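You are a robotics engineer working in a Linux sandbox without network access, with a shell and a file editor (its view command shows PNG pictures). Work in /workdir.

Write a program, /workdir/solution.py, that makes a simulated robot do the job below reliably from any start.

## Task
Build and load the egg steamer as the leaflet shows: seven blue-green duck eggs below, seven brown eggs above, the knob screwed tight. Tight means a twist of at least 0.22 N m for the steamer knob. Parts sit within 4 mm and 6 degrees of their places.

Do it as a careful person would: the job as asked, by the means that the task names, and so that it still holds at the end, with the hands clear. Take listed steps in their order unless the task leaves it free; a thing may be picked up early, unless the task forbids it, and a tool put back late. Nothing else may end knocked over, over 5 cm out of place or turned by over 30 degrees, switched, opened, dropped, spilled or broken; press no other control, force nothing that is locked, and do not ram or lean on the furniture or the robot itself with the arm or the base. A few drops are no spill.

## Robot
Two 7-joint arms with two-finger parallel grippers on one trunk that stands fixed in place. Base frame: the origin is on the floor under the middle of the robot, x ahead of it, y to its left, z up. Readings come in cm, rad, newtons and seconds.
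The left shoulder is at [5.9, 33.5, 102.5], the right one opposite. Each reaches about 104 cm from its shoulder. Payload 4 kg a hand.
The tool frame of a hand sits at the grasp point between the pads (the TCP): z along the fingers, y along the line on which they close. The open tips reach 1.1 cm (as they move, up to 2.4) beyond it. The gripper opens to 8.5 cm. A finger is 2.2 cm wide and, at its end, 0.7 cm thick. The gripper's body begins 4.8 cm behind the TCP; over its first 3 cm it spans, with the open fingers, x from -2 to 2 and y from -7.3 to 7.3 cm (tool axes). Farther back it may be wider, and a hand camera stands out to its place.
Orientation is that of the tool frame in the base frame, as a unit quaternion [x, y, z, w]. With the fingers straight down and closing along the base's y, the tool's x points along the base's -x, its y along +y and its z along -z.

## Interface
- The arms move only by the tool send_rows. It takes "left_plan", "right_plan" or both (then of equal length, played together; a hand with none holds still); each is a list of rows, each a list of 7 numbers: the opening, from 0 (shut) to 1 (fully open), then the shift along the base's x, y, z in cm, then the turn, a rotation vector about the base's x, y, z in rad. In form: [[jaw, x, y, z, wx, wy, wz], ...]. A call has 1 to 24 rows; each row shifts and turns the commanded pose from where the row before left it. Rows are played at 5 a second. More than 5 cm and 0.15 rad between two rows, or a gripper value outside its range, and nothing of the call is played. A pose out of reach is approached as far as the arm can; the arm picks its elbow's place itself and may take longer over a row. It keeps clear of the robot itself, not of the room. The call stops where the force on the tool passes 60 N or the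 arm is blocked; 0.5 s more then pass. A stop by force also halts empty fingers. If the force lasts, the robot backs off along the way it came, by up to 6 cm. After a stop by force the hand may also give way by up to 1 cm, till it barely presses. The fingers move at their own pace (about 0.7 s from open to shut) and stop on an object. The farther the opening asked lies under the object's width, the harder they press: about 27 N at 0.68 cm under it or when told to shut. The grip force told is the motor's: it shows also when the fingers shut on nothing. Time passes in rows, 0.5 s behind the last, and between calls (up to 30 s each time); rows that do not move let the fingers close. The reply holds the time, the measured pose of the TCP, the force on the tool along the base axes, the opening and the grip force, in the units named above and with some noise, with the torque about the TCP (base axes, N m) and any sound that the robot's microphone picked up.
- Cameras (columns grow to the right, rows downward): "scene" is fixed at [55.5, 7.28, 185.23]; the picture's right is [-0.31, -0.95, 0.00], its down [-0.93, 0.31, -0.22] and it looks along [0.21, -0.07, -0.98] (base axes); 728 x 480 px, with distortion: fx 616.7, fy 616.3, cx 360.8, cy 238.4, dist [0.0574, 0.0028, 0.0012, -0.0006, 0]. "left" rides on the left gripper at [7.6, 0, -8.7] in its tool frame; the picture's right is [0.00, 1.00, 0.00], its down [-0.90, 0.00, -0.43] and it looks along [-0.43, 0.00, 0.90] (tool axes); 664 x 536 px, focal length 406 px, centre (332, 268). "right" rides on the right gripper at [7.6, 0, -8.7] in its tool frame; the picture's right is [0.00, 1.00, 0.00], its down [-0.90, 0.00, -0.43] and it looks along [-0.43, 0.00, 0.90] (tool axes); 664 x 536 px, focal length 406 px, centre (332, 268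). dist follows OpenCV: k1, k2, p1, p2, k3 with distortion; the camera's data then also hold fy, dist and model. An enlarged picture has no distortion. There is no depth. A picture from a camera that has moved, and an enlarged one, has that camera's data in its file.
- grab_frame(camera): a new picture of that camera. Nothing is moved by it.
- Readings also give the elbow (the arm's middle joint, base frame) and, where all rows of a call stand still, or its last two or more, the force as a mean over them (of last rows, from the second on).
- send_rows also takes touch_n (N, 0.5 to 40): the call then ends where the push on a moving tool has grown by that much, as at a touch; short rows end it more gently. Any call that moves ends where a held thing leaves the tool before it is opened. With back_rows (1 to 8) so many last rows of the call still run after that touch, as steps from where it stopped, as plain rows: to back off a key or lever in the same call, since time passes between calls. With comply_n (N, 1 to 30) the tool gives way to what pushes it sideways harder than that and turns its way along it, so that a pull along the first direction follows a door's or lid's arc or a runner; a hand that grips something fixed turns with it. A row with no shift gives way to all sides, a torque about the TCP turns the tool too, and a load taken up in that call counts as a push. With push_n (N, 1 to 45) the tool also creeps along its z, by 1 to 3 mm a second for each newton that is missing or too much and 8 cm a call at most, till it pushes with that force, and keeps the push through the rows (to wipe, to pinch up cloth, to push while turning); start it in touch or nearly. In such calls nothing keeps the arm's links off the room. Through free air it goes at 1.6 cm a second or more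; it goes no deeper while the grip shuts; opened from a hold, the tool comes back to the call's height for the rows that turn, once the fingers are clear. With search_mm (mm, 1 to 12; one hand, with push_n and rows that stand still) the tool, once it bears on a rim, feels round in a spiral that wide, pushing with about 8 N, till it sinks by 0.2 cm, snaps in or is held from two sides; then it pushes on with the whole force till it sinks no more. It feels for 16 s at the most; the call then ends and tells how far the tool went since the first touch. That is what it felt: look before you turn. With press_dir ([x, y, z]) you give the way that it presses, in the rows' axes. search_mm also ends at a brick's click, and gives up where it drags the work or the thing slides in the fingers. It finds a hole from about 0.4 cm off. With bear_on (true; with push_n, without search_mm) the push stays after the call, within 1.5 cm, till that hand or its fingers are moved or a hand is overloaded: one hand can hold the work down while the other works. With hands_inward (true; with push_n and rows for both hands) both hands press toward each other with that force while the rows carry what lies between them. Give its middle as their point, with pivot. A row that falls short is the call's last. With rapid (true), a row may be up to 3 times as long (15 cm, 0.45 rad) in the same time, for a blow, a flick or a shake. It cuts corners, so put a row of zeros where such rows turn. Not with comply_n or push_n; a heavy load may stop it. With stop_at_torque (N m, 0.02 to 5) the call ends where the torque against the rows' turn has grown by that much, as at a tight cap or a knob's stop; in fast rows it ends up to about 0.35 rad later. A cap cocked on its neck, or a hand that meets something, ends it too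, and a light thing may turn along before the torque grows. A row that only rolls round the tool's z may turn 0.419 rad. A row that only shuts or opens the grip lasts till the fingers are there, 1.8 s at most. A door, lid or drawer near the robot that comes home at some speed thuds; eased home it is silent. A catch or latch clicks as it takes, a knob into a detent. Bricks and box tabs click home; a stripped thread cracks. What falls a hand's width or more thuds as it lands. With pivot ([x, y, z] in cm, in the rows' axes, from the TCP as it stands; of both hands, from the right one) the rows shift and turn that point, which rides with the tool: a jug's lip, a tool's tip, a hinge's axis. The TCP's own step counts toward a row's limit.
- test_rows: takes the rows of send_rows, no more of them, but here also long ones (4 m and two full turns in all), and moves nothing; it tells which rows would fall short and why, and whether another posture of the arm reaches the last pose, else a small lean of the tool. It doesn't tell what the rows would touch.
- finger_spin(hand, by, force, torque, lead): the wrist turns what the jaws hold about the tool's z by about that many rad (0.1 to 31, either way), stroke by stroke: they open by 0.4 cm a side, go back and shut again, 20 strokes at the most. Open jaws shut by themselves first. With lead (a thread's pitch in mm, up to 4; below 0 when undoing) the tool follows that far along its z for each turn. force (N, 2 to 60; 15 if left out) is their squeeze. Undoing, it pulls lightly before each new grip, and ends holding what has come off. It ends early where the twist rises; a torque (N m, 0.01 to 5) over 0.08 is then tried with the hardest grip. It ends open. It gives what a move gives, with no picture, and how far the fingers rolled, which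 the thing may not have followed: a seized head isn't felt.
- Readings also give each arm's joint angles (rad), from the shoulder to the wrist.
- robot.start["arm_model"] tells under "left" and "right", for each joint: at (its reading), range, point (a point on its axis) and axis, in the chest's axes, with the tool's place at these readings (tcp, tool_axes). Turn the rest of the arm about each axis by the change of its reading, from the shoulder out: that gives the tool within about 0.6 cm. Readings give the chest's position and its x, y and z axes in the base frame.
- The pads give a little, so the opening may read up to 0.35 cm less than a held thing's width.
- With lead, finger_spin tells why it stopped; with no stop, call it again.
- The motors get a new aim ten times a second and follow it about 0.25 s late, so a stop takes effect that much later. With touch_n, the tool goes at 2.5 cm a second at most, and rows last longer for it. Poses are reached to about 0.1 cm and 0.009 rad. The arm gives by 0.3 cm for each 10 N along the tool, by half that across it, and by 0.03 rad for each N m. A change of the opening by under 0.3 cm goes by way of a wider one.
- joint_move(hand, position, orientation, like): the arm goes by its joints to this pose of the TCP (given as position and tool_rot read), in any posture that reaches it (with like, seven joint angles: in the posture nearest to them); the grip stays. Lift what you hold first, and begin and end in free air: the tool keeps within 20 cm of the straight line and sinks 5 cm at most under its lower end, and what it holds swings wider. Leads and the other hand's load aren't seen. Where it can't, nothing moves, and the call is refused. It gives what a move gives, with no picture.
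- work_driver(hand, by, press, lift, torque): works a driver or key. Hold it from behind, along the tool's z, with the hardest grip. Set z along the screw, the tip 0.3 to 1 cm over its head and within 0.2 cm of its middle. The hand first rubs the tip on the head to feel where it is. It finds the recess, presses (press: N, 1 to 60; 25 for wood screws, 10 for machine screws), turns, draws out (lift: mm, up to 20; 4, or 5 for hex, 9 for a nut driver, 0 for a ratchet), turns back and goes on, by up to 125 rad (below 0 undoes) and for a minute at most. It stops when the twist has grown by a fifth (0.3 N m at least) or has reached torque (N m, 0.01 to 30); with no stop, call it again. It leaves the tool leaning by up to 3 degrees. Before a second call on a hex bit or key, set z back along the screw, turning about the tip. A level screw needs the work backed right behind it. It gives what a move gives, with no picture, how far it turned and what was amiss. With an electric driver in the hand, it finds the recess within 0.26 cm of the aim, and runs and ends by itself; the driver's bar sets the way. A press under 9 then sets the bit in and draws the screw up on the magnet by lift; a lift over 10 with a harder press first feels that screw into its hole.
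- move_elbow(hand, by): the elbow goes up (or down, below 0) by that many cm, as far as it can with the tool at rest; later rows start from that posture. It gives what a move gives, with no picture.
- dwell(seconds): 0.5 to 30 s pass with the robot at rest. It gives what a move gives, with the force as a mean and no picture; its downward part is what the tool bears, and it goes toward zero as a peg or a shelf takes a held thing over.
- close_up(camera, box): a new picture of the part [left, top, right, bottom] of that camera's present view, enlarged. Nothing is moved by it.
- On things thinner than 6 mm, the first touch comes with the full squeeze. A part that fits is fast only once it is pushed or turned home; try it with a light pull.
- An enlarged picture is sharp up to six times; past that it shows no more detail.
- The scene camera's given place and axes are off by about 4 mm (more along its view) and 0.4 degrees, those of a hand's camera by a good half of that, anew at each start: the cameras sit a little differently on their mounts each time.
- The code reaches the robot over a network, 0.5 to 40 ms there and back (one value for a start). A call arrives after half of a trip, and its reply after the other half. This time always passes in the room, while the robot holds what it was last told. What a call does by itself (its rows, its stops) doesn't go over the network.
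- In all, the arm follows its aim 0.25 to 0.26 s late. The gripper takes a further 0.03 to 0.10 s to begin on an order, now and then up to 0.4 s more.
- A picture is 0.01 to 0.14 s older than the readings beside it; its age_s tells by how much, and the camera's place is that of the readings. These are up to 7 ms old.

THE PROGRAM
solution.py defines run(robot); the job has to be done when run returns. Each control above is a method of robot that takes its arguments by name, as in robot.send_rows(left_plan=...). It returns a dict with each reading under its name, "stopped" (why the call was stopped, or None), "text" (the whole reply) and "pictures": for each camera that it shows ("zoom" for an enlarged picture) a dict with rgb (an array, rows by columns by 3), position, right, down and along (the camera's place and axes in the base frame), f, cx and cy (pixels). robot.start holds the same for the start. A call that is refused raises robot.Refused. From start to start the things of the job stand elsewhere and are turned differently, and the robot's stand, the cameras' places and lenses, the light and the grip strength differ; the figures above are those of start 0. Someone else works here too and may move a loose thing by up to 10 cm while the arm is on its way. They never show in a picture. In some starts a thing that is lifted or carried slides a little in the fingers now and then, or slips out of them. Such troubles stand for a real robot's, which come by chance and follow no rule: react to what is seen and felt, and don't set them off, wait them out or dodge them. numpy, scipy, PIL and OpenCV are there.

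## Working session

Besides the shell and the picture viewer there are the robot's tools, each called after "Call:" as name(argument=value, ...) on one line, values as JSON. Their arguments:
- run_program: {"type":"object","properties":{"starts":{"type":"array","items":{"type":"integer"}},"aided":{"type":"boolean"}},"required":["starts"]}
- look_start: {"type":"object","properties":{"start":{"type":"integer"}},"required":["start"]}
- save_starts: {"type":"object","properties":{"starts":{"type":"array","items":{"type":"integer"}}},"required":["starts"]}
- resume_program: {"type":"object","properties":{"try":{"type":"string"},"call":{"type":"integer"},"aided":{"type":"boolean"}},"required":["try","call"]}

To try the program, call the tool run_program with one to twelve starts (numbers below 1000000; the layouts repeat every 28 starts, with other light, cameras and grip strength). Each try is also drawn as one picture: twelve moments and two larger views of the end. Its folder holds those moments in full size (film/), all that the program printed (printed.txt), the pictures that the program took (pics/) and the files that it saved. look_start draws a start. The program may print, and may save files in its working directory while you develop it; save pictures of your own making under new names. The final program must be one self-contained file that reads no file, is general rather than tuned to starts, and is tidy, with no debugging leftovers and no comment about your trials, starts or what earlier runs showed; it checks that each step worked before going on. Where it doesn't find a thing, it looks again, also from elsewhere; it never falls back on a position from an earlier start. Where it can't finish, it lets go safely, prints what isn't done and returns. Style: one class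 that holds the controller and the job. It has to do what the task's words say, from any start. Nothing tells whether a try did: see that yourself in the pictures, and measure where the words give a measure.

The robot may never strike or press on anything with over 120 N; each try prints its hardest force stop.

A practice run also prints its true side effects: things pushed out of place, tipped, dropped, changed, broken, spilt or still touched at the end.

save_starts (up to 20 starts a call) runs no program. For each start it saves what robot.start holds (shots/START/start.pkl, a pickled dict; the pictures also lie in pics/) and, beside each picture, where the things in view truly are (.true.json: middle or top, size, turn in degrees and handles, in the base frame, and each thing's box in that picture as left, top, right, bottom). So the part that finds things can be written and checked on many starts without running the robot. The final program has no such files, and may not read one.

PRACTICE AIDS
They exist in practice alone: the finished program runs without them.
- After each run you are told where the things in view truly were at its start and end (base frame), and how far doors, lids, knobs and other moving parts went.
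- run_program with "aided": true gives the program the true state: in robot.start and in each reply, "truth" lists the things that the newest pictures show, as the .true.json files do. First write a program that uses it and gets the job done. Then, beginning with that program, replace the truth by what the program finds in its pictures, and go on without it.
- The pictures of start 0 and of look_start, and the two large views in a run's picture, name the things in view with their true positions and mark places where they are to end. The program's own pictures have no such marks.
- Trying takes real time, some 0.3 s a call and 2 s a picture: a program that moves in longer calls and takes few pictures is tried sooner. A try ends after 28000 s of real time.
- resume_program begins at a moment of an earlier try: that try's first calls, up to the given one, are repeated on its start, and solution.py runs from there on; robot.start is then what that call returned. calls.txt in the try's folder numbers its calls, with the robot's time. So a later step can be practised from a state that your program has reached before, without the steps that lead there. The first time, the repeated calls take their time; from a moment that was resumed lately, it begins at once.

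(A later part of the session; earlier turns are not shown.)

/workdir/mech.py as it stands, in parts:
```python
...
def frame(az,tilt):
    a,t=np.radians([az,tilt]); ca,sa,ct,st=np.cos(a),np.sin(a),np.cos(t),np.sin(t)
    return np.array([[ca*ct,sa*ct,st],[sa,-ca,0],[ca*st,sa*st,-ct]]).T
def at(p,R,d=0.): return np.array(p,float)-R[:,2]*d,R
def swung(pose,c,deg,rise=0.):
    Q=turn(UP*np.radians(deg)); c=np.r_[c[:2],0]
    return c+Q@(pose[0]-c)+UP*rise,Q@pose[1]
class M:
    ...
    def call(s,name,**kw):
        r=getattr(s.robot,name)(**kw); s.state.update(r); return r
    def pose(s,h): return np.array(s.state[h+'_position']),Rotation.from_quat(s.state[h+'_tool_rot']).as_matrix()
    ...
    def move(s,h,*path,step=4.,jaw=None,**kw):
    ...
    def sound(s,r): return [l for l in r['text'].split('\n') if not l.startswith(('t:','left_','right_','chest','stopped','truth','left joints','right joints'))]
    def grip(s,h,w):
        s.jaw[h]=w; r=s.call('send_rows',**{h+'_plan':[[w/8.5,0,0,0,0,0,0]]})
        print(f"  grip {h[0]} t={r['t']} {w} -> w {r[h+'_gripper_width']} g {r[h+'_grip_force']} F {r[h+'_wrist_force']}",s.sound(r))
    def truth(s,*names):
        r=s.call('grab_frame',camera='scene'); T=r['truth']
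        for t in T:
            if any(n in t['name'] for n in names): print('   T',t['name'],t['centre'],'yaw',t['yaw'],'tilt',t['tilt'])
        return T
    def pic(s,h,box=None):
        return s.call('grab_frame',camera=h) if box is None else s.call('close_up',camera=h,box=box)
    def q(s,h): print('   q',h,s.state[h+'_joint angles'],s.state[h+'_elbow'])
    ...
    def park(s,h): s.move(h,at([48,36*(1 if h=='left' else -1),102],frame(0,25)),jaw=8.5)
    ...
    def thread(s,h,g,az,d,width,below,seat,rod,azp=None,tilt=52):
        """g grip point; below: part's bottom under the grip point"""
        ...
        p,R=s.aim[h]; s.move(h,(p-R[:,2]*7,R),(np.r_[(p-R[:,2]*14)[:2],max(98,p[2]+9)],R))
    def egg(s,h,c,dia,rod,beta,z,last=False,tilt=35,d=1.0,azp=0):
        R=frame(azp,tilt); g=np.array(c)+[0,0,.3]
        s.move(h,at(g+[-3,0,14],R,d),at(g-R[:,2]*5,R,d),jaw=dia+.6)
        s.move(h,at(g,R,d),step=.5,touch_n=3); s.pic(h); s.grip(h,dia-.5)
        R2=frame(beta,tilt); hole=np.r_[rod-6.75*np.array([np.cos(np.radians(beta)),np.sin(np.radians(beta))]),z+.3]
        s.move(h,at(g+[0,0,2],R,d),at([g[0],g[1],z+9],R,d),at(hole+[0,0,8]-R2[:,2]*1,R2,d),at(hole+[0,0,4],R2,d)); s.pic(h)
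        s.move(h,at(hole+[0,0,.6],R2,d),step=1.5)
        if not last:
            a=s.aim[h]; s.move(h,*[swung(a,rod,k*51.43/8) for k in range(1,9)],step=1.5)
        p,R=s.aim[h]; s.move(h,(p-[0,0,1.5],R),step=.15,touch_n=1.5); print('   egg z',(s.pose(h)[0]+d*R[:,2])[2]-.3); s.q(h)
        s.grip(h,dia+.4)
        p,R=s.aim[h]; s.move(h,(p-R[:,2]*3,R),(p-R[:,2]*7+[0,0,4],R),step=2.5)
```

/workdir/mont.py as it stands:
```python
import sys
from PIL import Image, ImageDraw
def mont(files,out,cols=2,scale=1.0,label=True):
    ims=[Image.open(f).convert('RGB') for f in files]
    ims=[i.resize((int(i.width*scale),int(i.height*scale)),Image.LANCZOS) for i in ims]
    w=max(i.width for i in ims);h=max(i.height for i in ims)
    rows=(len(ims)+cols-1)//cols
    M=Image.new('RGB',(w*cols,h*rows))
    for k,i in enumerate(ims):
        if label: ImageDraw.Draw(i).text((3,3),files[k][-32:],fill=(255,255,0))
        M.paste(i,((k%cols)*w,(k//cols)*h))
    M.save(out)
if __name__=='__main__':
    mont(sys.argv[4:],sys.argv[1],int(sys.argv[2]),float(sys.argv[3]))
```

```bash
cd /workdir; ls runs/009_start0/pics | grep png | tr '\n' ' '; cd runs/009_start0/pics; python3 ../../../mont.py ../../../tmp/m1.png 3 0.9 $(ls *zoom.png | tail -1) $(ls *left.png | tail -8)
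```

```text
000_left.png 000_right.png 000_scene.png 015_zoom.png 020_left.png 024_scene.png 033_zoom.png 038_left.png 042_scene.png 043_left.png 047_left.png 050_left.png 058_scene.png 062_left.png 065_left.png 073_scene.png 077_left.png 080_left.png 087_scene.png 
```

View /workdir/tmp/m1.png

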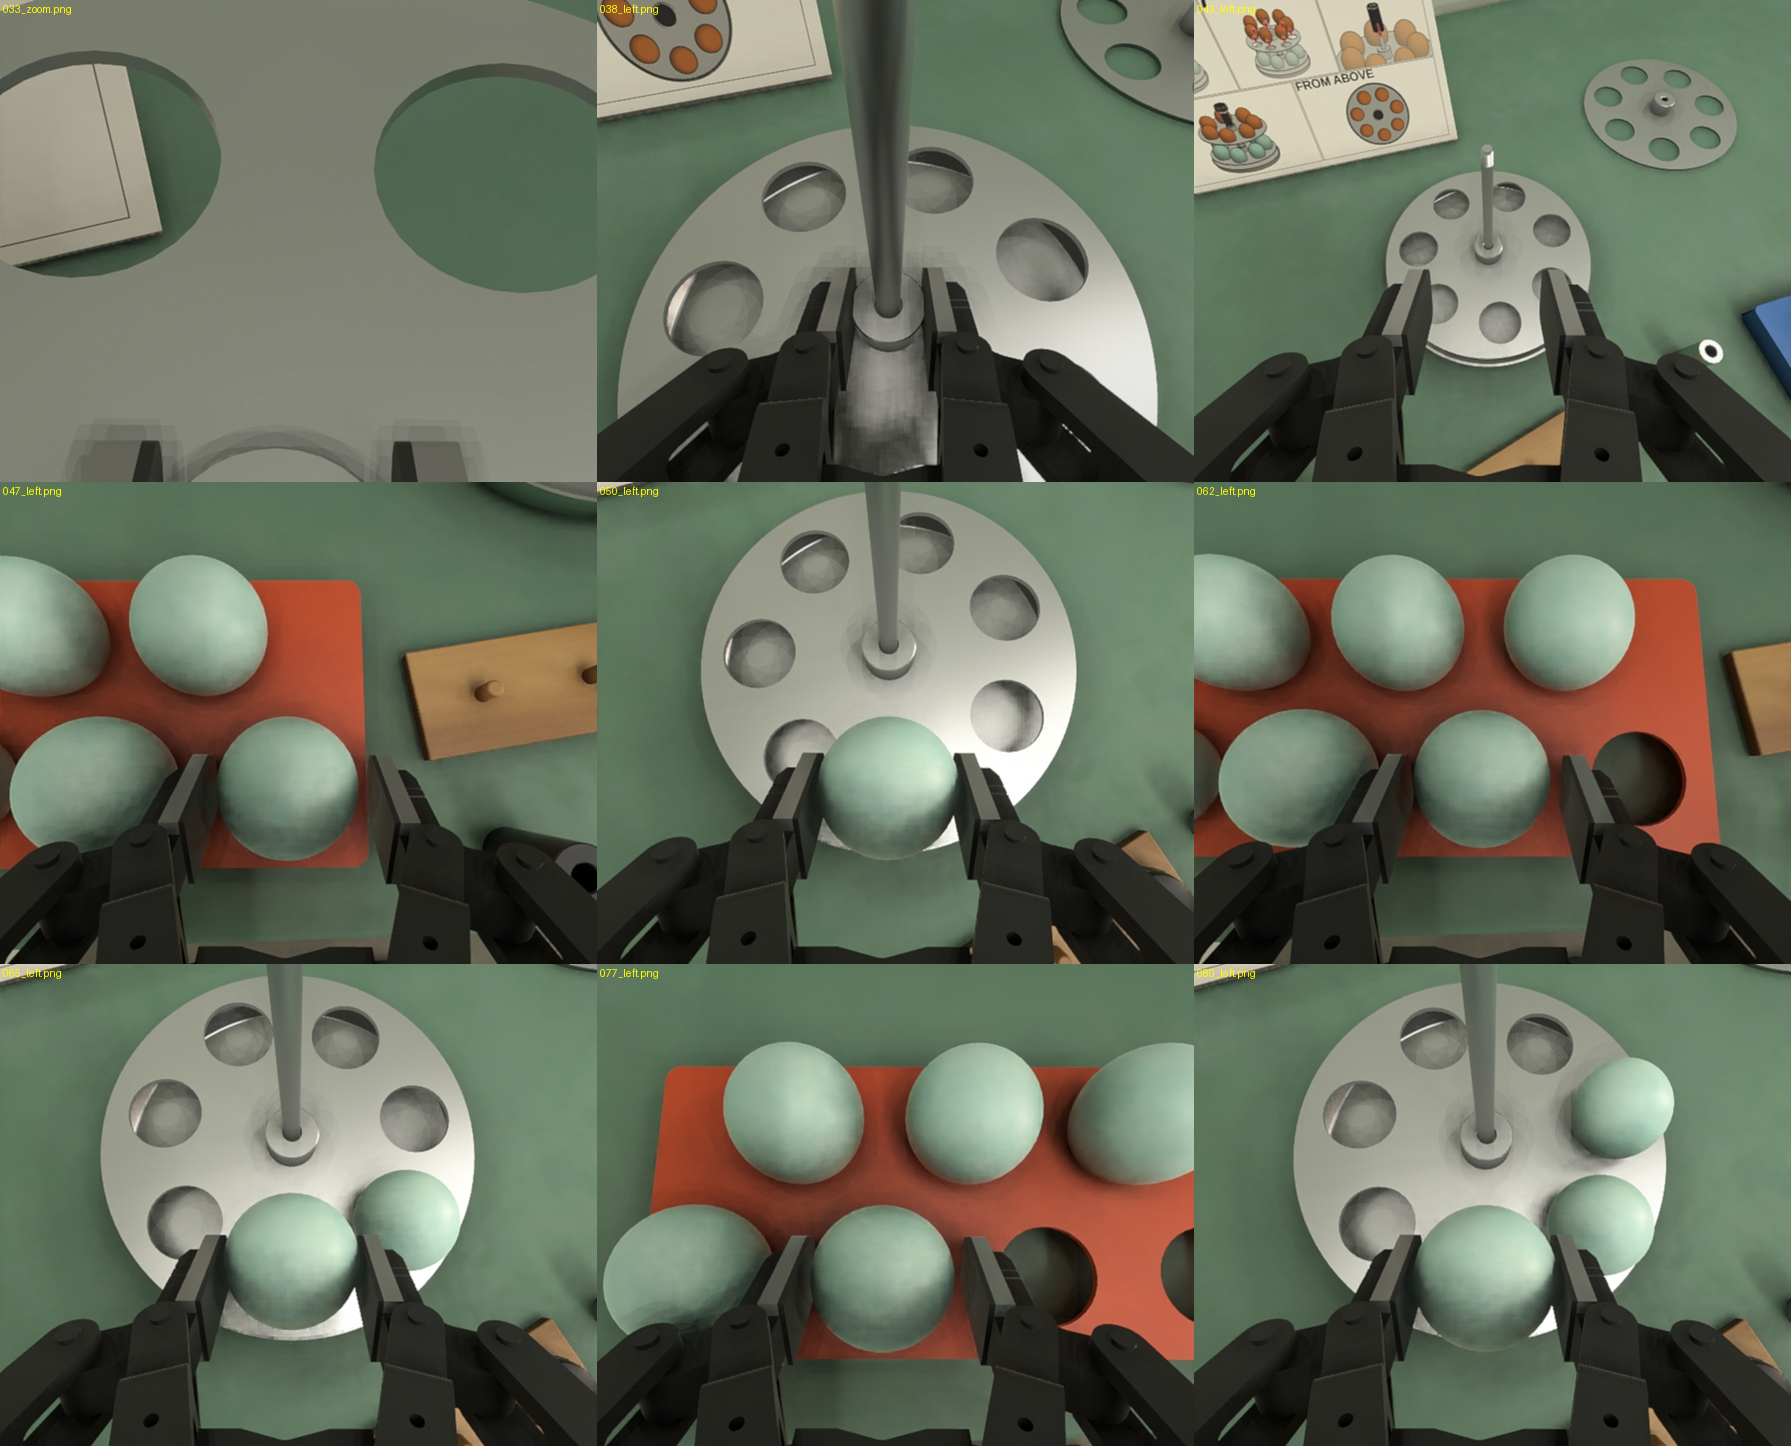

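```bash
cd /workdir; tail -2 runs/009_start0/calls.txt; python3 - <<'EOF'
s=open('mech.py').read()
a=s.index("    def egg(")
s=s[:a]+'''    def egg(s,h,c,dia,rod,beta,z,last=False,tilt=35,azp=0):
        sg=1 if h=='left' else -1
        off=np.array([.4,0,1.4] if last else [.1,0,1.1])
        def A(p,R): return np.array(p,float)-R@off,R
        R=frame(azp,tilt); g=np.array(c)+[0,0,.3]
        s.move(h,A(np.r_[g[:2],max(z+9,88)]-[3,0,0],R),A(g-R[:,2]*5,R),jaw=dia+.9)
        s.move(h,A(g,R),step=.5,touch_n=3); s.grip(h,dia-.5)
        R2=frame(beta-(0 if last else 20*sg),tilt); hole=np.r_[rod-6.75*np.array([np.cos(np.radians(beta)),np.sin(np.radians(beta))]),z+.3]
        s.move(h,A(g+[0,0,2],R),A([g[0],g[1],z+9],R),A(hole+[0,0,8]-R2[:,2]*1,R2),A(hole+[0,0,4],R2))
        s.move(h,A(hole+[0,0,.7],R2),step=1.5)
        if not last:
            a=s.aim[h]; s.move(h,*[swung(a,rod,sg*k*51.43/8) for k in range(1,9)],step=2)
        p,R=s.aim[h]; s.move(h,(p-[0,0,1.5],R),step=.2,touch_n=1.5); print('   egg z',(s.pose(h)[0]+R@off)[2]-.3); s.q(h)
        if last: s.pic(h)
        s.grip(h,dia+.4)
        p,R=s.aim[h]; s.move(h,(p-R[:,2]*3,R),(p-R[:,2]*7+[0,0,4],R),step=2.5)
'''
open('mech.py','w').write(s)
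EOF
cat > e3.py <<'EOF'
def run(robot):
    m=M(robot); rod=np.array([85.2,3.05]); t0=time.time()
    for k,c in enumerate([[63.2,38.2,77.8],[68.6,34.9,77.85],[68.5,28.7,77.8],[68.3,22.6,77.85]]):
        m.egg('left',c,4.7,rod,-23.08,78.75,last=k==3,azp=-30)
    T=m.truth('plate','duck','foot')
    m.park('left')
    m.thread('right',[70.0,-10.17,79.0],20,1.2,1.88,5.0,79.0,rod)
    m.truth('long','plate')
    m.thread('right',[98.13,-25.7,76.0],5,1.3,2.58,2.0,84.5,rod,azp=16)
    m.pic('right')
    for k,c in enumerate([[61.7,-39.1,77.45],[62.1,-32.9,77.45],[62.5,-26.7,77.45],[63.0,-20.5,77.45],[67.5,-36.4,77.45],[67.9,-30.2,77.45],[68.3,-24.0,77.45]]):
        m.egg('right',c,4.34,rod,35,85.95,last=k==6,azp=28)
        if k in(2,6): m.truth('hen','plate')
    m.park('right')
    m.thread('left',[59.42,10.2,78.0],-22,1.2,2.1,4.0,86.5,rod)
    m.truth('egg','foot')
    m.pic('left')
    m.park('left')
    print(time.time()-t0)
EOF
cat mech.py e3.py > solution.py
```

```text
68 133.3 s send_rows
69 133.3 s grab_frame
```

Call:
resume_program(try="runs/009_start0", call=87, aided=true)

```text
refused: call: 1 to 69 in that try
```

```bash
cd /workdir; cat runs/010_start0/printed.txt | sed -e 's/stopped in row/ST/' -e 's/(.* hand): the force on the tool.*//' | grep -E "ST|egg z|T |bottom|search|weight|grip|q |Err" | cut -c1-130
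```

```text
cat: runs/010_start0/printed.txt: No such file or directory
```

Call:
resume_program(try="runs/009_start0", call=69, aided=true)

```text
start 0: the program ran to its end; ended at 437 s after 148 calls; force stops 0; side effects: none; picture: runs/010_start0/film.png
truly, at the start (base frame, cm): steamer foot middle [85.1, 2.9, 83.1], turned -99.0 degrees; short spacer middle [64.8, 8.6, 75.9], turned -87.0 degrees; duck egg middle [63.1, 38.2, 77.8], turned 7.0 degrees; duck egg middle [62.9, 32.0, 77.8], turned -11.0 degrees; duck egg middle [62.7, 25.8, 77.8], turned 7.0 degrees; duck egg middle [62.5, 19.6, 77.8], turned 22.0 degrees; duck egg middle [68.6, 34.9, 77.9], turned 5.0 degrees; duck egg middle [68.4, 28.7, 77.8], turned 178.0 degrees; duck egg middle [68.2, 22.5, 77.9], turned -8.0 degrees; egg plate middle [87.5, 29.3, 75.0], turned 8.0 degrees; long spacer middle [70.0, -10.2, 76.7], turned 82.0 degrees; hen egg middle [63.0, -20.5, 77.4], turned 86.0 degrees; hen egg middle [62.5, -26.7, 77.5], turned -47.0 degrees; hen egg middle [62.1, -32.9, 77.5], turned 39.0 degrees; hen egg middle [61.7, -39.1, 77.4], turned -151.0 degrees; hen egg middle [68.3, -24.0, 77.5], turned 16.0 degrees
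truly, at the end (base frame, cm): steamer foot middle [85.2, 2.9, 83.1], turned -99.0 degrees; duck egg middle [79.3, 6.4, 78.7], turned -36.0 degrees; egg plate middle [85.2, 2.9, 78.0], turned -69.0 degrees; hen egg middle [88.4, 8.9, 85.9], turned 16.0 degrees; hen egg middle [91.8, 4.2, 85.8], turned -55.0 degrees; hen egg middle [90.2, -1.5, 85.9], turned -88.0 degrees; hen egg middle [84.8, -3.8, 85.8], turned -127.0 degrees; hen egg middle [79.6, -1.0, 85.8], turned -31.0 degrees; hen egg middle [78.6, 4.8, 85.9], turned 93.0 degrees; hen egg middle [82.5, 9.2, 85.9], turned 50.0 degrees; egg plate middle [85.1, 3.0, 85.5], turned -3.0 degrees; grip sleeve middle [85.2, 2.9, 88.7], turned -20.0 degrees; steamer knob middle [68.4, -4.3, 75.9], turned -82.0 degrees; hen egg tray middle [65.1, -30.2, 75.2], turned -94.0 degrees; duck egg tray middle [65.7, 28.9, 75.2], turned -92.0 degrees
5.8] yaw -89.0 tilt 94
   T hen egg [84.8, -3.8, 85.8] yaw -127.0 tilt 91
   T hen egg [79.6, -1.0, 85.8] yaw -29.0 tilt 89
   T hen egg [78.6, 4.8, 85.9] yaw 92.0 tilt 94
   T hen egg [82.5, 9.2, 85.9] yaw 50.0 tilt 91
  mv r t=405.1 n=14 to [ 48. -36. 102.] err [ 0.07  0.11 -0.05] 0.68 F [0.0, -0.4, 0.7] w 8.51 g 0.0  []
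  mv l t=408.6 n=14 to [58.54 10.55 83.74] err [ 0.12  0.04 -0.01] 0.41 F [0.6, 0.1, -0.4] w 3.71 g 0.0  []
  mv l t=411.1 n=10 to [58.54 10.55 78.74] err [ 0.14  0.13 -0.01] 0.30 F [-0.6, 0.6, -0.1] w 3.71 g 0.0  []
  grip l t=412.8 1.3 -> w 2.2 g 26.6 F [-0.1, -0.1, 0.6] []
  mv l t=414.3 n=5 to [58.54 10.55 81.74] err [0.06 0.04 0.02] 0.41 F [0.4, -0.3, 0.1] w 2.2 g 26.4  []
   weight [-0.5, -0.2, 0.2] [0.0, 0.03, 0.0]
  mv l t=419.4 n=15 to [84.32  3.39 97.64] err [-0.01  0.2   0.1 ] 0.47 F [0.3, -0.2, -0.4] w 2.2 g 26.5  []
   q left [0.304, 0.836, -0.103, 1.206, 0.262, 0.192, -0.195] [35.91, 24.09, 130.74]
  mv l t=420.9 n=7 to [84.32  3.39 95.54] err [-0.03  0.1   1.51] 0.42 F [-0.8, -0.7, 1.2] w 2.2 g 26.6 stopped in row 4 (left hand): the force on the tool changed by as much as was asked; the c []
   search 429.6 stopped in row 3 (left hand): it sank and bears again, or is held from two sides; the commanded pose is now the measured one [84.32  3.21 91.25] ['the left tool went since the first touch: [0.03, -0.29, -5.8]']
  mv l t=430.8 n=2 to [84.32  3.21 90.63] err [ 0.02 -0.03  0.62] 0.00 F [-0.1, -0.1, 2.1] w 2.2 g 26.5 stopped in row 2 (left hand): the force on the tool changed by as much as was asked; the c []
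   bottom at 86.52042471814615
  grip l t=431.9 3.5 -> w 3.48 g 0.1 F [-0.9, -0.1, -0.2] []
  mv l t=433.8 n=7 to [ 73.95   7.12 100.25] err [-0.05  0.01 -0.14] 0.00 F [-0.6, 0.1, -0.3] w 3.48 g 0.0  []
   T steamer foot [85.2, 2.9, 83.1] yaw -99.0 tilt 0
   T egg plate [85.2, 2.9, 78.0] yaw -69.0 tilt 0
   T hen egg [88.4, 8.9, 85.9] yaw 16.0 tilt 91
   T hen egg [91.8, 4.2, 85.8] yaw -55.0 tilt 93
   T hen egg [90.2, -1.5, 85.9] yaw -88.0 tilt 93
   T hen egg [84.8, -3.8, 85.8] yaw -127.0 tilt 91
   T hen egg [79.6, -1.0, 85.8] yaw -31.0 tilt 89
   T hen egg [78.6, 4.8, 85.9] yaw 93.0 tilt 94
   T hen egg [82.5, 9.2, 85.9] yaw 50.0 tilt 91
   T egg plate [85.1, 3.0, 85.5] yaw -3.0 tilt 0
   T hen egg tray [65.1, -30.2, 75.2] yaw -94.0 tilt 0
   T duck egg tray [65.7, 28.9, 75.2] yaw -92.0 tilt 0
  mv l t=437.1 n=13 to [ 48.  36. 102.] err [-0.09  0.16 -0.01] 0.24 F [-0.9, 0.0, 0.0] w 8.51 g 0.0  []
515.4054589271545
```

```bash
cd /workdir; cat runs/010_start0/printed.txt | sed -e 's/stopped in row/ST/' -e 's/(.* hand): the force on the tool.*//' | grep -E "ST|egg z|T |bottom|search|weight|grip|Err" | cut -c1-130
```

```text
  grip l t=137.5 4.2 -> w 4.65 g 13.0 F [1.2, 0.7, 1.0] []
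  mv l t=146.0 n=8 to [78.55 -0.26 79.09] err [0.16 0.11 1.44] 0.19 F [-1.4, 0.5, 0.4] w 4.65 g 12.7 ST 3 
   egg z 79.38629039491721
  grip l t=147.4 5.1000000000000005 -> w 5.14 g 0.0 F [0.3, 0.1, 0.3] []
  grip l t=156.9 4.2 -> w 4.66 g 13.1 F [1.4, 0.0, 0.3] []
  mv l t=165.4 n=8 to [78.55 -0.26 79.09] err [0.06 0.01 1.4 ] 0.38 F [-1.3, -0.4, -0.3] w 4.66 g 12.5 ST 4 
   egg z 79.3462903949172
  grip l t=166.4 5.1000000000000005 -> w 5.18 g 0.0 F [0.4, -0.5, 0.2] []
  grip l t=175.1 4.2 -> w 4.68 g 12.6 F [0.7, -0.2, 0.5] []
  mv l t=183.5 n=8 to [78.55 -0.26 79.09] err [0.02 0.01 1.21] 0.40 F [-0.7, -0.4, -0.8] w 4.68 g 13.5 ST 4 
   egg z 79.1562903949172
  grip l t=184.5 5.1000000000000005 -> w 5.17 g 0.1 F [0.6, 0.0, 0.7] []
  grip l t=193.0 4.2 -> w 4.67 g 13.2 F [0.4, -1.0, 0.1] []
  mv l t=198.6 n=8 to [77.95  6.14 79.17] err [ 0.1  -0.08  1.17] 0.10 F [0.6, -0.6, -0.8] w 4.67 g 12.4 ST 4 
   egg z 79.12261771253584
  grip l t=199.7 5.1000000000000005 -> w 5.19 g 0.0 F [0.0, -0.4, 0.5] []
   T steamer foot [85.1, 2.9, 83.1] yaw -99.0 tilt 0
   T duck egg [89.5, -2.4, 78.8] yaw 121.0 tilt 88
   T duck egg [91.9, 2.9, 78.8] yaw 99.0 tilt 85
   T duck egg [89.3, 8.3, 78.7] yaw -78.0 tilt 92
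   T duck egg [83.5, 9.5, 78.7] yaw 117.0 tilt 89
   T duck egg [83.6, -3.8, 78.8] yaw 25.0 tilt 83
   T duck egg [79.0, -0.1, 78.8] yaw -54.0 tilt 89
   T duck egg [78.9, 5.8, 78.7] yaw -36.0 tilt 89
   T egg plate [85.1, 2.9, 78.0] yaw -63.0 tilt 0
  grip r t=212.1 1.0799999999999998 -> w 1.81 g 18.3 F [-0.4, 0.7, 0.3] []
   weight [-0.6, 0.8, -0.2] [0.02, -0.01, -0.02]
  mv r t=220.7 n=7 to [84.34  2.65 96.54] err [-0.04 -0.04  0.25] 0.26 F [0.6, -0.6, 0.0] w 1.81 g 17.9 ST 7 
   search 231.8 None [84.41  2.5  88.77] ['the right tool went since the first touch: [0.11, -0.12, -8.01]']
  mv r t=234.6 n=10 to [84.41  2.5  84.13] err [0.02 0.02 0.67] 0.20 F [-0.2, -0.1, 0.1] w 1.79 g 27.1 ST 10 
   bottom at 79.06568256679273
  grip r t=235.6 3.28 -> w 3.27 g 0.0 F [0.7, -0.7, -0.2] []
   T egg plate [85.1, 2.9, 78.0] yaw -63.0 tilt 0
   T long spacer [85.2, 2.9, 81.7] yaw 91.0 tilt 0
  grip r t=245.5 1.78 -> w 2.43 g 26.3 F [-0.1, -0.7, 0.3] []
   weight [0.4, 0.2, -2.0] [0.01, 0.01, 0.0]
  mv r t=254.0 n=7 to [84.22  2.77 93.6 ] err [0.08 0.03 1.55] 0.35 F [0.9, 0.3, 0.0] w 2.4 g 25.9 ST 4 
   search 258.7 ST 3 (right hand): it sank and bears again, or is held from two sides; the commanded pose is now the measured one 
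  mv r t=259.7 n=14 to [84.08  2.66 86.71] err [-0.02  0.01  6.85] 0.11 F [0.4, -1.4, 0.7] w 2.4 g 25.8 ST 3 
   bottom at 90.75434121908823
  grip r t=260.8 3.98 -> w 3.95 g 0.0 F [-0.4, -0.3, 0.1] []
  mv r t=269.8 n=11 to [ 61.07 -39.43  78.59] err [-0.02 -0.08  0.11] 0.18 F [0.2, 0.3, 1.0] w 5.29 g 0.3 ST 11 
  grip r t=270.9 3.84 -> w 4.33 g 13.7 F [-0.3, 1.2, 3.2] []
  mv r t=280.8 n=8 to [78.01  4.91 86.29] err [-0.09  0.07  0.77] 0.20 F [-2.4, -0.2, -1.3] w 4.33 g 12.8 ST 5 
   egg z 85.91629039491721
  grip r t=281.8 4.74 -> w 4.7 g 0.0 F [-0.9, 0.0, 0.0] []
  grip r t=291.4 3.84 -> w 4.32 g 12.8 F [-0.1, 1.3, 2.2] []
  mv r t=301.1 n=8 to [78.01  4.91 86.29] err [0.05 0.01 0.76] 0.32 F [-0.6, 0.0, -0.5] w 4.32 g 13.3 ST 6 
   egg z 85.9062903949172
  grip r t=302.3 4.74 -> w 4.69 g 0.1 F [-1.2, 0.8, -0.4] []
  grip r t=311.8 3.84 -> w 4.34 g 12.8 F [-1.0, 0.3, 3.4] []
  mv r t=321.0 n=8 to [78.01  4.91 86.29] err [-0.   -0.16  0.97] 0.51 F [-1.6, 0.5, -0.3] w 4.34 g 12.8 ST 5 
   egg z 86.11629039491721
  grip r t=321.9 4.74 -> w 4.7 g 0.1 F [0.2, 0.5, -0.7] []
   T egg plate [85.2, 2.9, 78.0] yaw -66.0 tilt 0
   T hen egg [63.0, -20.6, 77.4] yaw -119.0 tilt 89
   T hen egg [78.6, 4.8, 85.6] yaw 55.0 tilt 92
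   T hen egg [82.6, 9.2, 85.5] yaw 30.0 tilt 95
   T hen egg [88.4, 8.9, 85.7] yaw -29.0 tilt 93
   T hen egg [68.4, -24.1, 77.5] yaw -3.0 tilt 90
   T hen egg [68.0, -30.3, 77.4] yaw 2.0 tilt 90
   T hen egg [67.6, -36.5, 77.5] yaw -29.0 tilt 90
  grip r t=331.0 3.84 -> w 4.35 g 13.1 F [-0.3, 0.5, 1.6] []
  mv r t=340.4 n=8 to [78.01  4.91 86.29] err [ 0.1  -0.05  0.93] 0.34 F [-0.7, 0.5, 0.5] w 4.35 g 13.1 ST 6 
   egg z 86.07629039491721
  grip r t=341.4 4.74 -> w 4.74 g 0.1 F [0.9, 0.0, 0.4] []
  mv r t=350.4 n=11 to [ 66.87 -36.73  78.59] err [ 0.04 -0.13  0.12] 0.18 F [-0.5, 0.4, -0.1] w 5.25 g 0.3 ST 11 
  grip r t=351.5 3.84 -> w 4.32 g 12.7 F [-0.7, -0.9, 3.7] []
  mv r t=361.2 n=8 to [78.01  4.91 86.29] err [-0.05  0.04  1.07] 0.25 F [-0.3, 0.0, -0.4] w 4.32 g 12.7 ST 5 
   egg z 86.21629039491721
  grip r t=362.4 4.74 -> w 4.75 g 0.4 F [-0.3, 0.4, -0.2] []
  grip r t=371.8 3.84 -> w 4.33 g 13.2 F [-1.2, -0.5, 2.0] []
  mv r t=381.2 n=8 to [78.01  4.91 86.29] err [-0.08  0.02  1.21] 0.20 F [-1.6, 1.1, 0.9] w 4.33 g 13.4 ST 4 
   egg z 86.35629039491721
  grip r t=382.3 4.74 -> w 4.73 g 0.0 F [-0.3, 0.7, 1.0] []
  grip r t=392.0 3.84 -> w 4.37 g 13.3 F [0.1, 0.4, 3.4] []
  mv r t=398.6 n=8 to [78.74 -1.47 86.37] err [-0.   -0.12  1.02] 0.59 F [0.4, -0.5, -0.9] w 4.37 g 12.8 ST 5 
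   egg z 86.17261771253584
  grip r t=399.6 4.74 -> w 4.73 g 0.2 F [-0.2, 0.3, -0.5] []
   T egg plate [85.2, 2.9, 78.0] yaw -69.0 tilt 0
   T hen egg [88.4, 8.9, 85.9] yaw 18.0 tilt 91
   T hen egg [91.8, 4.1, 85.8] yaw -56.0 tilt 93
   T hen egg [90.2, -1.5, 85.8] yaw -89.0 tilt 94
   T hen egg [84.8, -3.8, 85.8] yaw -127.0 tilt 91
   T hen egg [79.6, -1.0, 85.8] yaw -29.0 tilt 89
   T hen egg [78.6, 4.8, 85.9] yaw 92.0 tilt 94
   T hen egg [82.5, 9.2, 85.9] yaw 50.0 tilt 91
  grip l t=412.8 1.3 -> w 2.2 g 26.6 F [-0.1, -0.1, 0.6] []
   weight [-0.5, -0.2, 0.2] [0.0, 0.03, 0.0]
  mv l t=420.9 n=7 to [84.32  3.39 95.54] err [-0.03  0.1   1.51] 0.42 F [-0.8, -0.7, 1.2] w 2.2 g 26.6 ST 4 
   search 429.6 ST 3 (left hand): it sank and bears again, or is held from two sides; the commanded pose is now the measured one [
  mv l t=430.8 n=2 to [84.32  3.21 90.63] err [ 0.02 -0.03  0.62] 0.00 F [-0.1, -0.1, 2.1] w 2.2 g 26.5 ST 2 
   bottom at 86.52042471814615
  grip l t=431.9 3.5 -> w 3.48 g 0.1 F [-0.9, -0.1, -0.2] []
   T steamer foot [85.2, 2.9, 83.1] yaw -99.0 tilt 0
   T egg plate [85.2, 2.9, 78.0] yaw -69.0 tilt 0
   T hen egg [88.4, 8.9, 85.9] yaw 16.0 tilt 91
   T hen egg [91.8, 4.2, 85.8] yaw -55.0 tilt 93
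   T hen egg [90.2, -1.5, 85.9] yaw -88.0 tilt 93
   T hen egg [84.8, -3.8, 85.8] yaw -127.0 tilt 91
   T hen egg [79.6, -1.0, 85.8] yaw -31.0 tilt 89
   T hen egg [78.6, 4.8, 85.9] yaw 93.0 tilt 94
   T hen egg [82.5, 9.2, 85.9] yaw 50.0 tilt 91
   T egg plate [85.1, 3.0, 85.5] yaw -3.0 tilt 0
   T hen egg tray [65.1, -30.2, 75.2] yaw -94.0 tilt 0
   T duck egg tray [65.7, 28.9, 75.2] yaw -92.0 tilt 0
```

```bash
cd /workdir; tail -2 runs/010_start0/calls.txt; cat > e4.py <<'EOF'
def run(robot):
    m=M(robot); rod=np.array([85.2,2.92]); t0=time.time(); h='left'
    for t in m.truth('knob','sleeve'):
        if 'knob' in t['name'] or 'sleeve' in t['name']: print(t)
    d=1.5; R=frame(-25,45); g=np.array([68.37,-4.27,76.35])
    m.move(h,at([g[0],g[1],98],R,d),at(g+[0,0,5],R,d),jaw=5.2)
    m.pic(h)
    m.move(h,at(g,R,d),step=.5,touch_n=4); m.grip(h,2.5)
    m.pic(h,[232,270,432,431])
    R2=frame(-21+38,45); top=np.r_[rod,92.3+1.55]
    m.move(h,at(g+[0,0,3],R,d),at([g[0],g[1],top[2]+3],R,d),at(top+[-3,0,3],R2,d),at(top+[0,0,.6]-3.2*np.r_[np.cos(.297),np.sin(.297),0],R2,d)); m.q(h)
    m.pic(h,[182,170,482,412])
    m.move(h,at(top+[0,0,.6],R2,d),step=1.5)
    m.move(h,at(top-[0,0,1.8],R2,d),step=.2,touch_n=3)
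    print('bottom',(m.pose(h)[0]+d*R2[:,2])[2]-1.55)
    m.truth('knob','foot')
    r=m.call('send_rows',**{h+'_plan':[[m.jaw[h]/8.5,0,0,0,0,0,0]]*3},push_n=4,search_mm=2,press_dir=[0,0,-1]); print('   search',r['t'],r['stopped'],m.pose(h)[0],m.sound(r)); m.aim[h]=m.pose(h)
    print('bottom',(m.pose(h)[0]+d*R2[:,2])[2]-1.55)
    m.truth('knob','foot')
    for k in range(5):
        a=m.aim[h]; c=a[0]+d*a[1][:,2] if k==0 else c
        m.move(h,*[swung(a,c,-k*76/10,-.125*k*7.6/360) for k in range(1,11)],stop_at_torque=.3); m.q(h); print(m.state[h+'_wrist_torque'])
        m.grip(h,4.4)
        m.truth('knob','foot')
        a=m.aim[h]; m.move(h,*[swung(a,c,k*76/10) for k in range(1,11)])
        m.grip(h,2.5)
    print(time.time()-t0)
EOF
cat mech.py e4.py > solution.py
```

```text
216 433.9 s grab_frame
217 437.1 s send_rows
```

Call:
resume_program(try="runs/010_start0", call=217, aided=true)

```text
start 0: the program ran to its end; ended at 510 s after 38 calls; force stops 0; side effects: er knob is still touched; picture: runs/011_start0/film.png
truly, at the start (base frame, cm): steamer foot middle [85.1, 2.9, 83.1], turned -99.0 degrees; short spacer middle [64.8, 8.6, 75.9], turned -87.0 degrees; duck egg middle [63.1, 38.2, 77.8], turned 7.0 degrees; duck egg middle [62.9, 32.0, 77.8], turned -11.0 degrees; duck egg middle [62.7, 25.8, 77.8], turned 7.0 degrees; duck egg middle [62.5, 19.6, 77.8], turned 22.0 degrees; duck egg middle [68.6, 34.9, 77.9], turned 5.0 degrees; duck egg middle [68.4, 28.7, 77.8], turned 178.0 degrees; duck egg middle [68.2, 22.5, 77.9], turned -8.0 degrees; egg plate middle [87.5, 29.3, 75.0], turned 8.0 degrees; long spacer middle [70.0, -10.2, 76.7], turned 82.0 degrees; hen egg middle [63.0, -20.5, 77.4], turned 86.0 degrees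; hen egg middle [62.5, -26.7, 77.5], turned -47.0 degrees; hen egg middle [62.1, -32.9, 77.5], turned 39.0 degrees; hen egg middle [61.7, -39.1, 77.4], turned -151.0 degrees; hen egg middle [68.3, -24.0, 77.5], turned 16.0 degrees
truly, at the end (base frame, cm): steamer foot middle [85.1, 2.9, 83.1], turned -99.0 degrees; duck egg middle [82.9, -3.6, 78.8], turned 8.0 degrees; duck egg middle [78.7, 0.5, 78.7], turned -5.0 degrees; duck egg middle [79.3, 6.4, 78.7], turned -53.0 degrees; egg plate middle [85.1, 2.9, 78.0], turned -70.0 degrees; hen egg middle [88.3, 8.9, 85.8], turned -3.0 degrees; hen egg middle [91.8, 4.2, 85.8], turned -54.0 degrees; hen egg middle [90.3, -1.5, 85.9], turned -98.0 degrees; hen egg middle [84.8, -3.8, 85.8], turned -138.0 degrees; hen egg middle [79.6, -1.1, 85.8], turned 63.0 degrees; hen egg middle [78.6, 4.7, 85.8], turned 107.0 degrees; hen egg middle [82.5, 9.2, 85.8], turned 56.0 degrees; egg plate middle [85.1, 2.9, 85.5], turned -2.0 degrees; grip sleeve middle [85.2, 2.9, 88.7], turned -20.0 degrees; steamer knob middle [85.1, 2.9, 92.8], turned -56.0 degrees; peg board middle [67.3, 3.4, 74.9], turned -82.0 degrees
.0 F [0.2, 0.5, 0.7] []
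   T steamer foot [85.1, 2.9, 83.1] yaw -99.0 tilt 0
   T steamer knob [85.1, 2.9, 92.9] yaw -117.0 tilt 0
  mv l t=474.5 n=12 to [84.11  2.63 94.17] err [-0.29 -0.14 -0.37] 1.26 F [0.6, -0.4, -1.1] w 4.42 g 0.1  []
  grip l t=475.5 2.5 -> w 3.52 g 25.9 F [0.8, 1.2, -0.5] []
  mv l t=478.5 n=12 to [84.6   3.86 94.15] err [-0.21  0.26 -0.3 ] 1.63 F [0.8, 3.8, 0.4] w 3.52 g 25.1  []
   q left [-0.091, 1.223, -0.993, 0.691, 0.412, 0.864, 0.742] [45.19, 37.55, 117.59]
[0.07, 0.04, 0.07]
  grip l t=479.9 4.4 -> w 4.42 g 0.0 F [0.1, 0.3, -0.3] []
   T steamer foot [85.1, 2.9, 83.1] yaw -99.0 tilt 0
   T steamer knob [85.1, 2.9, 92.8] yaw 167.0 tilt 0
  mv l t=482.9 n=12 to [84.11  2.63 94.15] err [-0.35 -0.16 -0.23] 0.99 F [0.0, 0.7, 0.2] w 4.42 g 0.0  []
  grip l t=483.9 2.5 -> w 3.55 g 24.4 F [-0.6, 0.7, 0.6] []
  mv l t=486.9 n=12 to [84.6   3.86 94.12] err [-0.2   0.26 -0.2 ] 1.45 F [-2.2, 4.9, -0.3] w 3.55 g 24.0  []
   q left [-0.058, 1.18, -0.808, 0.688, 0.183, 0.852, 0.834] [44.64, 35.9, 119.18]
[0.02, 0.13, 0.03]
  grip l t=488.3 4.4 -> w 4.45 g 0.1 F [-1.2, -0.5, 0.0] []
   T steamer foot [85.1, 2.9, 83.1] yaw -99.0 tilt 0
   T steamer knob [85.1, 2.9, 92.8] yaw 94.0 tilt 0
  mv l t=491.4 n=12 to [84.11  2.63 94.12] err [-0.27 -0.23 -0.23] 1.23 F [0.4, 0.2, 0.6] w 4.45 g 0.0  []
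  grip l t=492.3 2.5 -> w 3.52 g 26.2 F [-0.9, 1.1, -0.5] []
  mv l t=495.4 n=12 to [84.6   3.86 94.09] err [-0.16  0.22 -0.2 ] 1.50 F [-1.4, 5.3, -0.2] w 3.46 g 25.4  []
   q left [-0.031, 1.15, -0.672, 0.698, 0.017, 0.838, 0.902] [44.32, 34.96, 120.01]
[0.16, 0.03, 0.03]
  grip l t=497.1 4.4 -> w 4.4 g 0.0 F [0.1, 0.3, 0.8] []
   T steamer foot [85.1, 2.9, 83.1] yaw -99.0 tilt 0
   T steamer knob [85.1, 2.9, 92.8] yaw 19.0 tilt 0
  mv l t=500.2 n=12 to [84.11  2.63 94.09] err [-0.35 -0.17 -0.3 ] 1.09 F [0.5, 0.3, -0.5] w 4.4 g 0.0  []
  grip l t=501.2 2.5 -> w 3.56 g 24.7 F [0.6, 1.5, -0.1] []
  mv l t=504.2 n=12 to [84.6   3.86 94.07] err [-0.22  0.3  -0.25] 1.45 F [-1.1, 4.2, 0.1] w 3.56 g 24.4  []
   q left [-0.028, 1.148, -0.651, 0.693, -0.01, 0.845, 0.916] [44.12, 34.78, 120.09]
[-0.05, 0.29, -0.03]
  grip l t=505.6 4.4 -> w 4.42 g 0.1 F [-0.1, -1.1, 0.0] []
   T steamer foot [85.1, 2.9, 83.1] yaw -99.0 tilt 0
   T steamer knob [85.1, 2.9, 92.8] yaw -56.0 tilt 0
  mv l t=508.6 n=12 to [84.11  2.63 94.07] err [-0.29 -0.13 -0.25] 1.01 F [0.5, -0.2, -0.1] w 4.38 g 0.0  []
  grip l t=509.6 2.5 -> w 3.45 g 22.9 F [-0.7, 0.3, 1.4] []
203.75066089630127
```

```bash
cd /workdir; cat runs/011_start0/printed.txt | sed -e 's/stopped in row/ST/' | cut -c1-230
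```

```text
  mv l t=438.5 n=18 to [67.41 -3.82 82.41] err [ 0.02 -0.08 -0.12] 0.44 F [0.2, -0.6, 0.2] w 5.25 g 0.1  []
  mv l t=441.1 n=10 to [67.41 -3.82 77.41] err [ 0.01 -0.03 -0.12] 0.42 F [0.0, -0.3, 0.0] w 5.2 g 0.1  []
  grip l t=442.1 2.5 -> w 3.61 g 26.3 F [0.2, 0.2, 0.2] []
  mv l t=445.5 n=14 to [81.13  1.67 95.51] err [ 0.1   0.01 -0.05] 0.45 F [-0.5, 0.4, -0.5] w 3.61 g 26.6  []
   q left [0.733, 1.012, 0.374, 0.829, 0.375, 0.84, -1.093] [32.85, 9.48, 124.42]
  mv l t=447.2 n=5 to [84.19  2.61 95.51] err [ 0.08 -0.05 -0.1 ] 0.45 F [-0.3, -0.5, -0.5] w 3.61 g 26.1  []
  mv l t=449.0 n=12 to [84.19  2.61 93.11] err [ 0.02 -0.02  1.66] 0.31 F [-1.6, -0.7, 0.7] w 3.61 g 26.2 ST 6 (left hand): the force on the tool changed by as much as was asked; the c []
bottom 92.15933982822018
   T steamer foot [85.1, 2.9, 83.1] yaw -99.0 tilt 0
   T steamer knob [85.2, 2.9, 93.4] yaw -41.0 tilt 1
   search 466.8 None [84.11  2.63 94.2 ] ['the left tool went since the first touch: [-0.01, 0.0, -0.03]']
bottom 91.58933982822019
   T steamer foot [85.1, 2.9, 83.1] yaw -99.0 tilt 0
   T steamer knob [85.1, 2.9, 92.9] yaw -42.0 tilt 0
  mv l t=469.9 n=12 to [84.6   3.86 94.17] err [-0.03 -0.02  0.03] 1.44 F [3.9, -0.5, 2.9] w 3.57 g 26.0  []
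   q left [-0.098, 1.244, -1.075, 0.682, 0.504, 0.874, 0.71] [45.44, 37.68, 116.28]
[-0.02, -0.14, 0.04]
  grip l t=471.3 4.4 -> w 4.42 g 0.0 F [0.2, 0.5, 0.7] []
   T steamer foot [85.1, 2.9, 83.1] yaw -99.0 tilt 0
   T steamer knob [85.1, 2.9, 92.9] yaw -117.0 tilt 0
  mv l t=474.5 n=12 to [84.11  2.63 94.17] err [-0.29 -0.14 -0.37] 1.26 F [0.6, -0.4, -1.1] w 4.42 g 0.1  []
  grip l t=475.5 2.5 -> w 3.52 g 25.9 F [0.8, 1.2, -0.5] []
  mv l t=478.5 n=12 to [84.6   3.86 94.15] err [-0.21  0.26 -0.3 ] 1.63 F [0.8, 3.8, 0.4] w 3.52 g 25.1  []
   q left [-0.091, 1.223, -0.993, 0.691, 0.412, 0.864, 0.742] [45.19, 37.55, 117.59]
[0.07, 0.04, 0.07]
  grip l t=479.9 4.4 -> w 4.42 g 0.0 F [0.1, 0.3, -0.3] []
   T steamer foot [85.1, 2.9, 83.1] yaw -99.0 tilt 0
   T steamer knob [85.1, 2.9, 92.8] yaw 167.0 tilt 0
  mv l t=482.9 n=12 to [84.11  2.63 94.15] err [-0.35 -0.16 -0.23] 0.99 F [0.0, 0.7, 0.2] w 4.42 g 0.0  []
  grip l t=483.9 2.5 -> w 3.55 g 24.4 F [-0.6, 0.7, 0.6] []
  mv l t=486.9 n=12 to [84.6   3.86 94.12] err [-0.2   0.26 -0.2 ] 1.45 F [-2.2, 4.9, -0.3] w 3.55 g 24.0  []
   q left [-0.058, 1.18, -0.808, 0.688, 0.183, 0.852, 0.834] [44.64, 35.9, 119.18]
[0.02, 0.13, 0.03]
  grip l t=488.3 4.4 -> w 4.45 g 0.1 F [-1.2, -0.5, 0.0] []
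   T steamer foot [85.1, 2.9, 83.1] yaw -99.0 tilt 0
   T steamer knob [85.1, 2.9, 92.8] yaw 94.0 tilt 0
  mv l t=491.4 n=12 to [84.11  2.63 94.12] err [-0.27 -0.23 -0.23] 1.23 F [0.4, 0.2, 0.6] w 4.45 g 0.0  []
  grip l t=492.3 2.5 -> w 3.52 g 26.2 F [-0.9, 1.1, -0.5] []
  mv l t=495.4 n=12 to [84.6   3.86 94.09] err [-0.16  0.22 -0.2 ] 1.50 F [-1.4, 5.3, -0.2] w 3.46 g 25.4  []
   q left [-0.031, 1.15, -0.672, 0.698, 0.017, 0.838, 0.902] [44.32, 34.96, 120.01]
[0.16, 0.03, 0.03]
  grip l t=497.1 4.4 -> w 4.4 g 0.0 F [0.1, 0.3, 0.8] []
   T steamer foot [85.1, 2.9, 83.1] yaw -99.0 tilt 0
   T steamer knob [85.1, 2.9, 92.8] yaw 19.0 tilt 0
  mv l t=500.2 n=12 to [84.11  2.63 94.09] err [-0.35 -0.17 -0.3 ] 1.09 F [0.5, 0.3, -0.5] w 4.4 g 0.0  []
  grip l t=501.2 2.5 -> w 3.56 g 24.7 F [0.6, 1.5, -0.1] []
  mv l t=504.2 n=12 to [84.6   3.86 94.07] err [-0.22  0.3  -0.25] 1.45 F [-1.1, 4.2, 0.1] w 3.56 g 24.4  []
   q left [-0.028, 1.148, -0.651, 0.693, -0.01, 0.845, 0.916] [44.12, 34.78, 120.09]
[-0.05, 0.29, -0.03]
  grip l t=505.6 4.4 -> w 4.42 g 0.1 F [-0.1, -1.1, 0.0] []
   T steamer foot [85.1, 2.9, 83.1] yaw -99.0 tilt 0
   T steamer knob [85.1, 2.9, 92.8] yaw -56.0 tilt 0
  mv l t=508.6 n=12 to [84.11  2.63 94.07] err [-0.29 -0.13 -0.25] 1.01 F [0.5, -0.2, -0.1] w 4.38 g 0.0  []
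  grip l t=509.6 2.5 -> w 3.45 g 22.9 F [-0.7, 0.3, 1.4] []
203.75066089630127
```

```bash
cd /workdir; tail -1 runs/011_start0/calls.txt; cat > e5.py <<'EOF'
def run(robot):
    m=M(robot); t0=time.time(); h='left'; d=1.5
    m.grip(h,4.4); m.aim[h]=m.pose(h)
    c=np.array([85.13,2.92,93.6]); z=93.25
    def twist():
        r=m.call('dwell',seconds=.6); F=np.array(r[h+'_wrist_force']); T=np.array(r[h+'_wrist_torque'])
        print('   twist',T[2]+np.cross(m.pose(h)[0]-c,F)[2]/100,F,T,m.sound(r))
    def arc(a0,a1,z0,z1): return [at(np.r_[c[:2],z0+(z1-z0)*k/10],frame(a0+(a1-a0)*k/10,45),d) for k in range(1,11)]
    m.move(h,at(np.r_[c[:2],z],frame(19,45),d))
    for k in range(45):
        m.grip(h,2.5)
        st=m.move(h,*arc(19,-61,z,z-.025),stop_at_torque=.15); z-=.025
        R=m.aim[h][1]; az=np.degrees(np.arctan2(R[1,0],R[0,0]))
        if st: 
            print('stroke',k,'az',az,m.state[h+'_wrist_torque']); twist(); m.truth('knob','foot')
            if az>-45:
                for j in range(6):
                    m.move(h,at(np.r_[c[:2],z],frame(az-2,45),d)); az-=2; twist()
                    if m.state[h+'_wrist_torque'][2]>.4: break
                m.truth('knob','foot','plate','sleeve')
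                if m.state[h+'_wrist_torque'][2]>.4: break
        m.grip(h,4.4)
        if k%6==5: m.truth('knob')
        m.move(h,*arc(az,19,z,z))
    m.grip(h,5); p,R=m.aim[h]; m.move(h,(p-R[:,2]*6,R)); m.pic(h); m.truth('knob','foot','egg')
    m.park(h)
    # side views for shapes
    m.move('right',at([72,-14,90],frame(50,70))); m.pic('right')
    m.move('right',at([70,-16,84],frame(50,75))); m.pic('right')
    print(time.time()-t0)
EOF
cat mech.py e5.py > solution.py; python3 - <<'EOF'
s=open('/workdir/solution.py').read()
a=s.index("    # side views"); b=s.index("    print(time.time()-t0)",a)
s=s[:a]+"    m.move('right',at([60,-20,100],frame(40,60)),at([68,-12,92],frame(40,72))); m.pic('right')\n"+s[b:]
open('/workdir/solution.py','w').write(s)
EOF
```

```text
255 509.6 s send_rows
```

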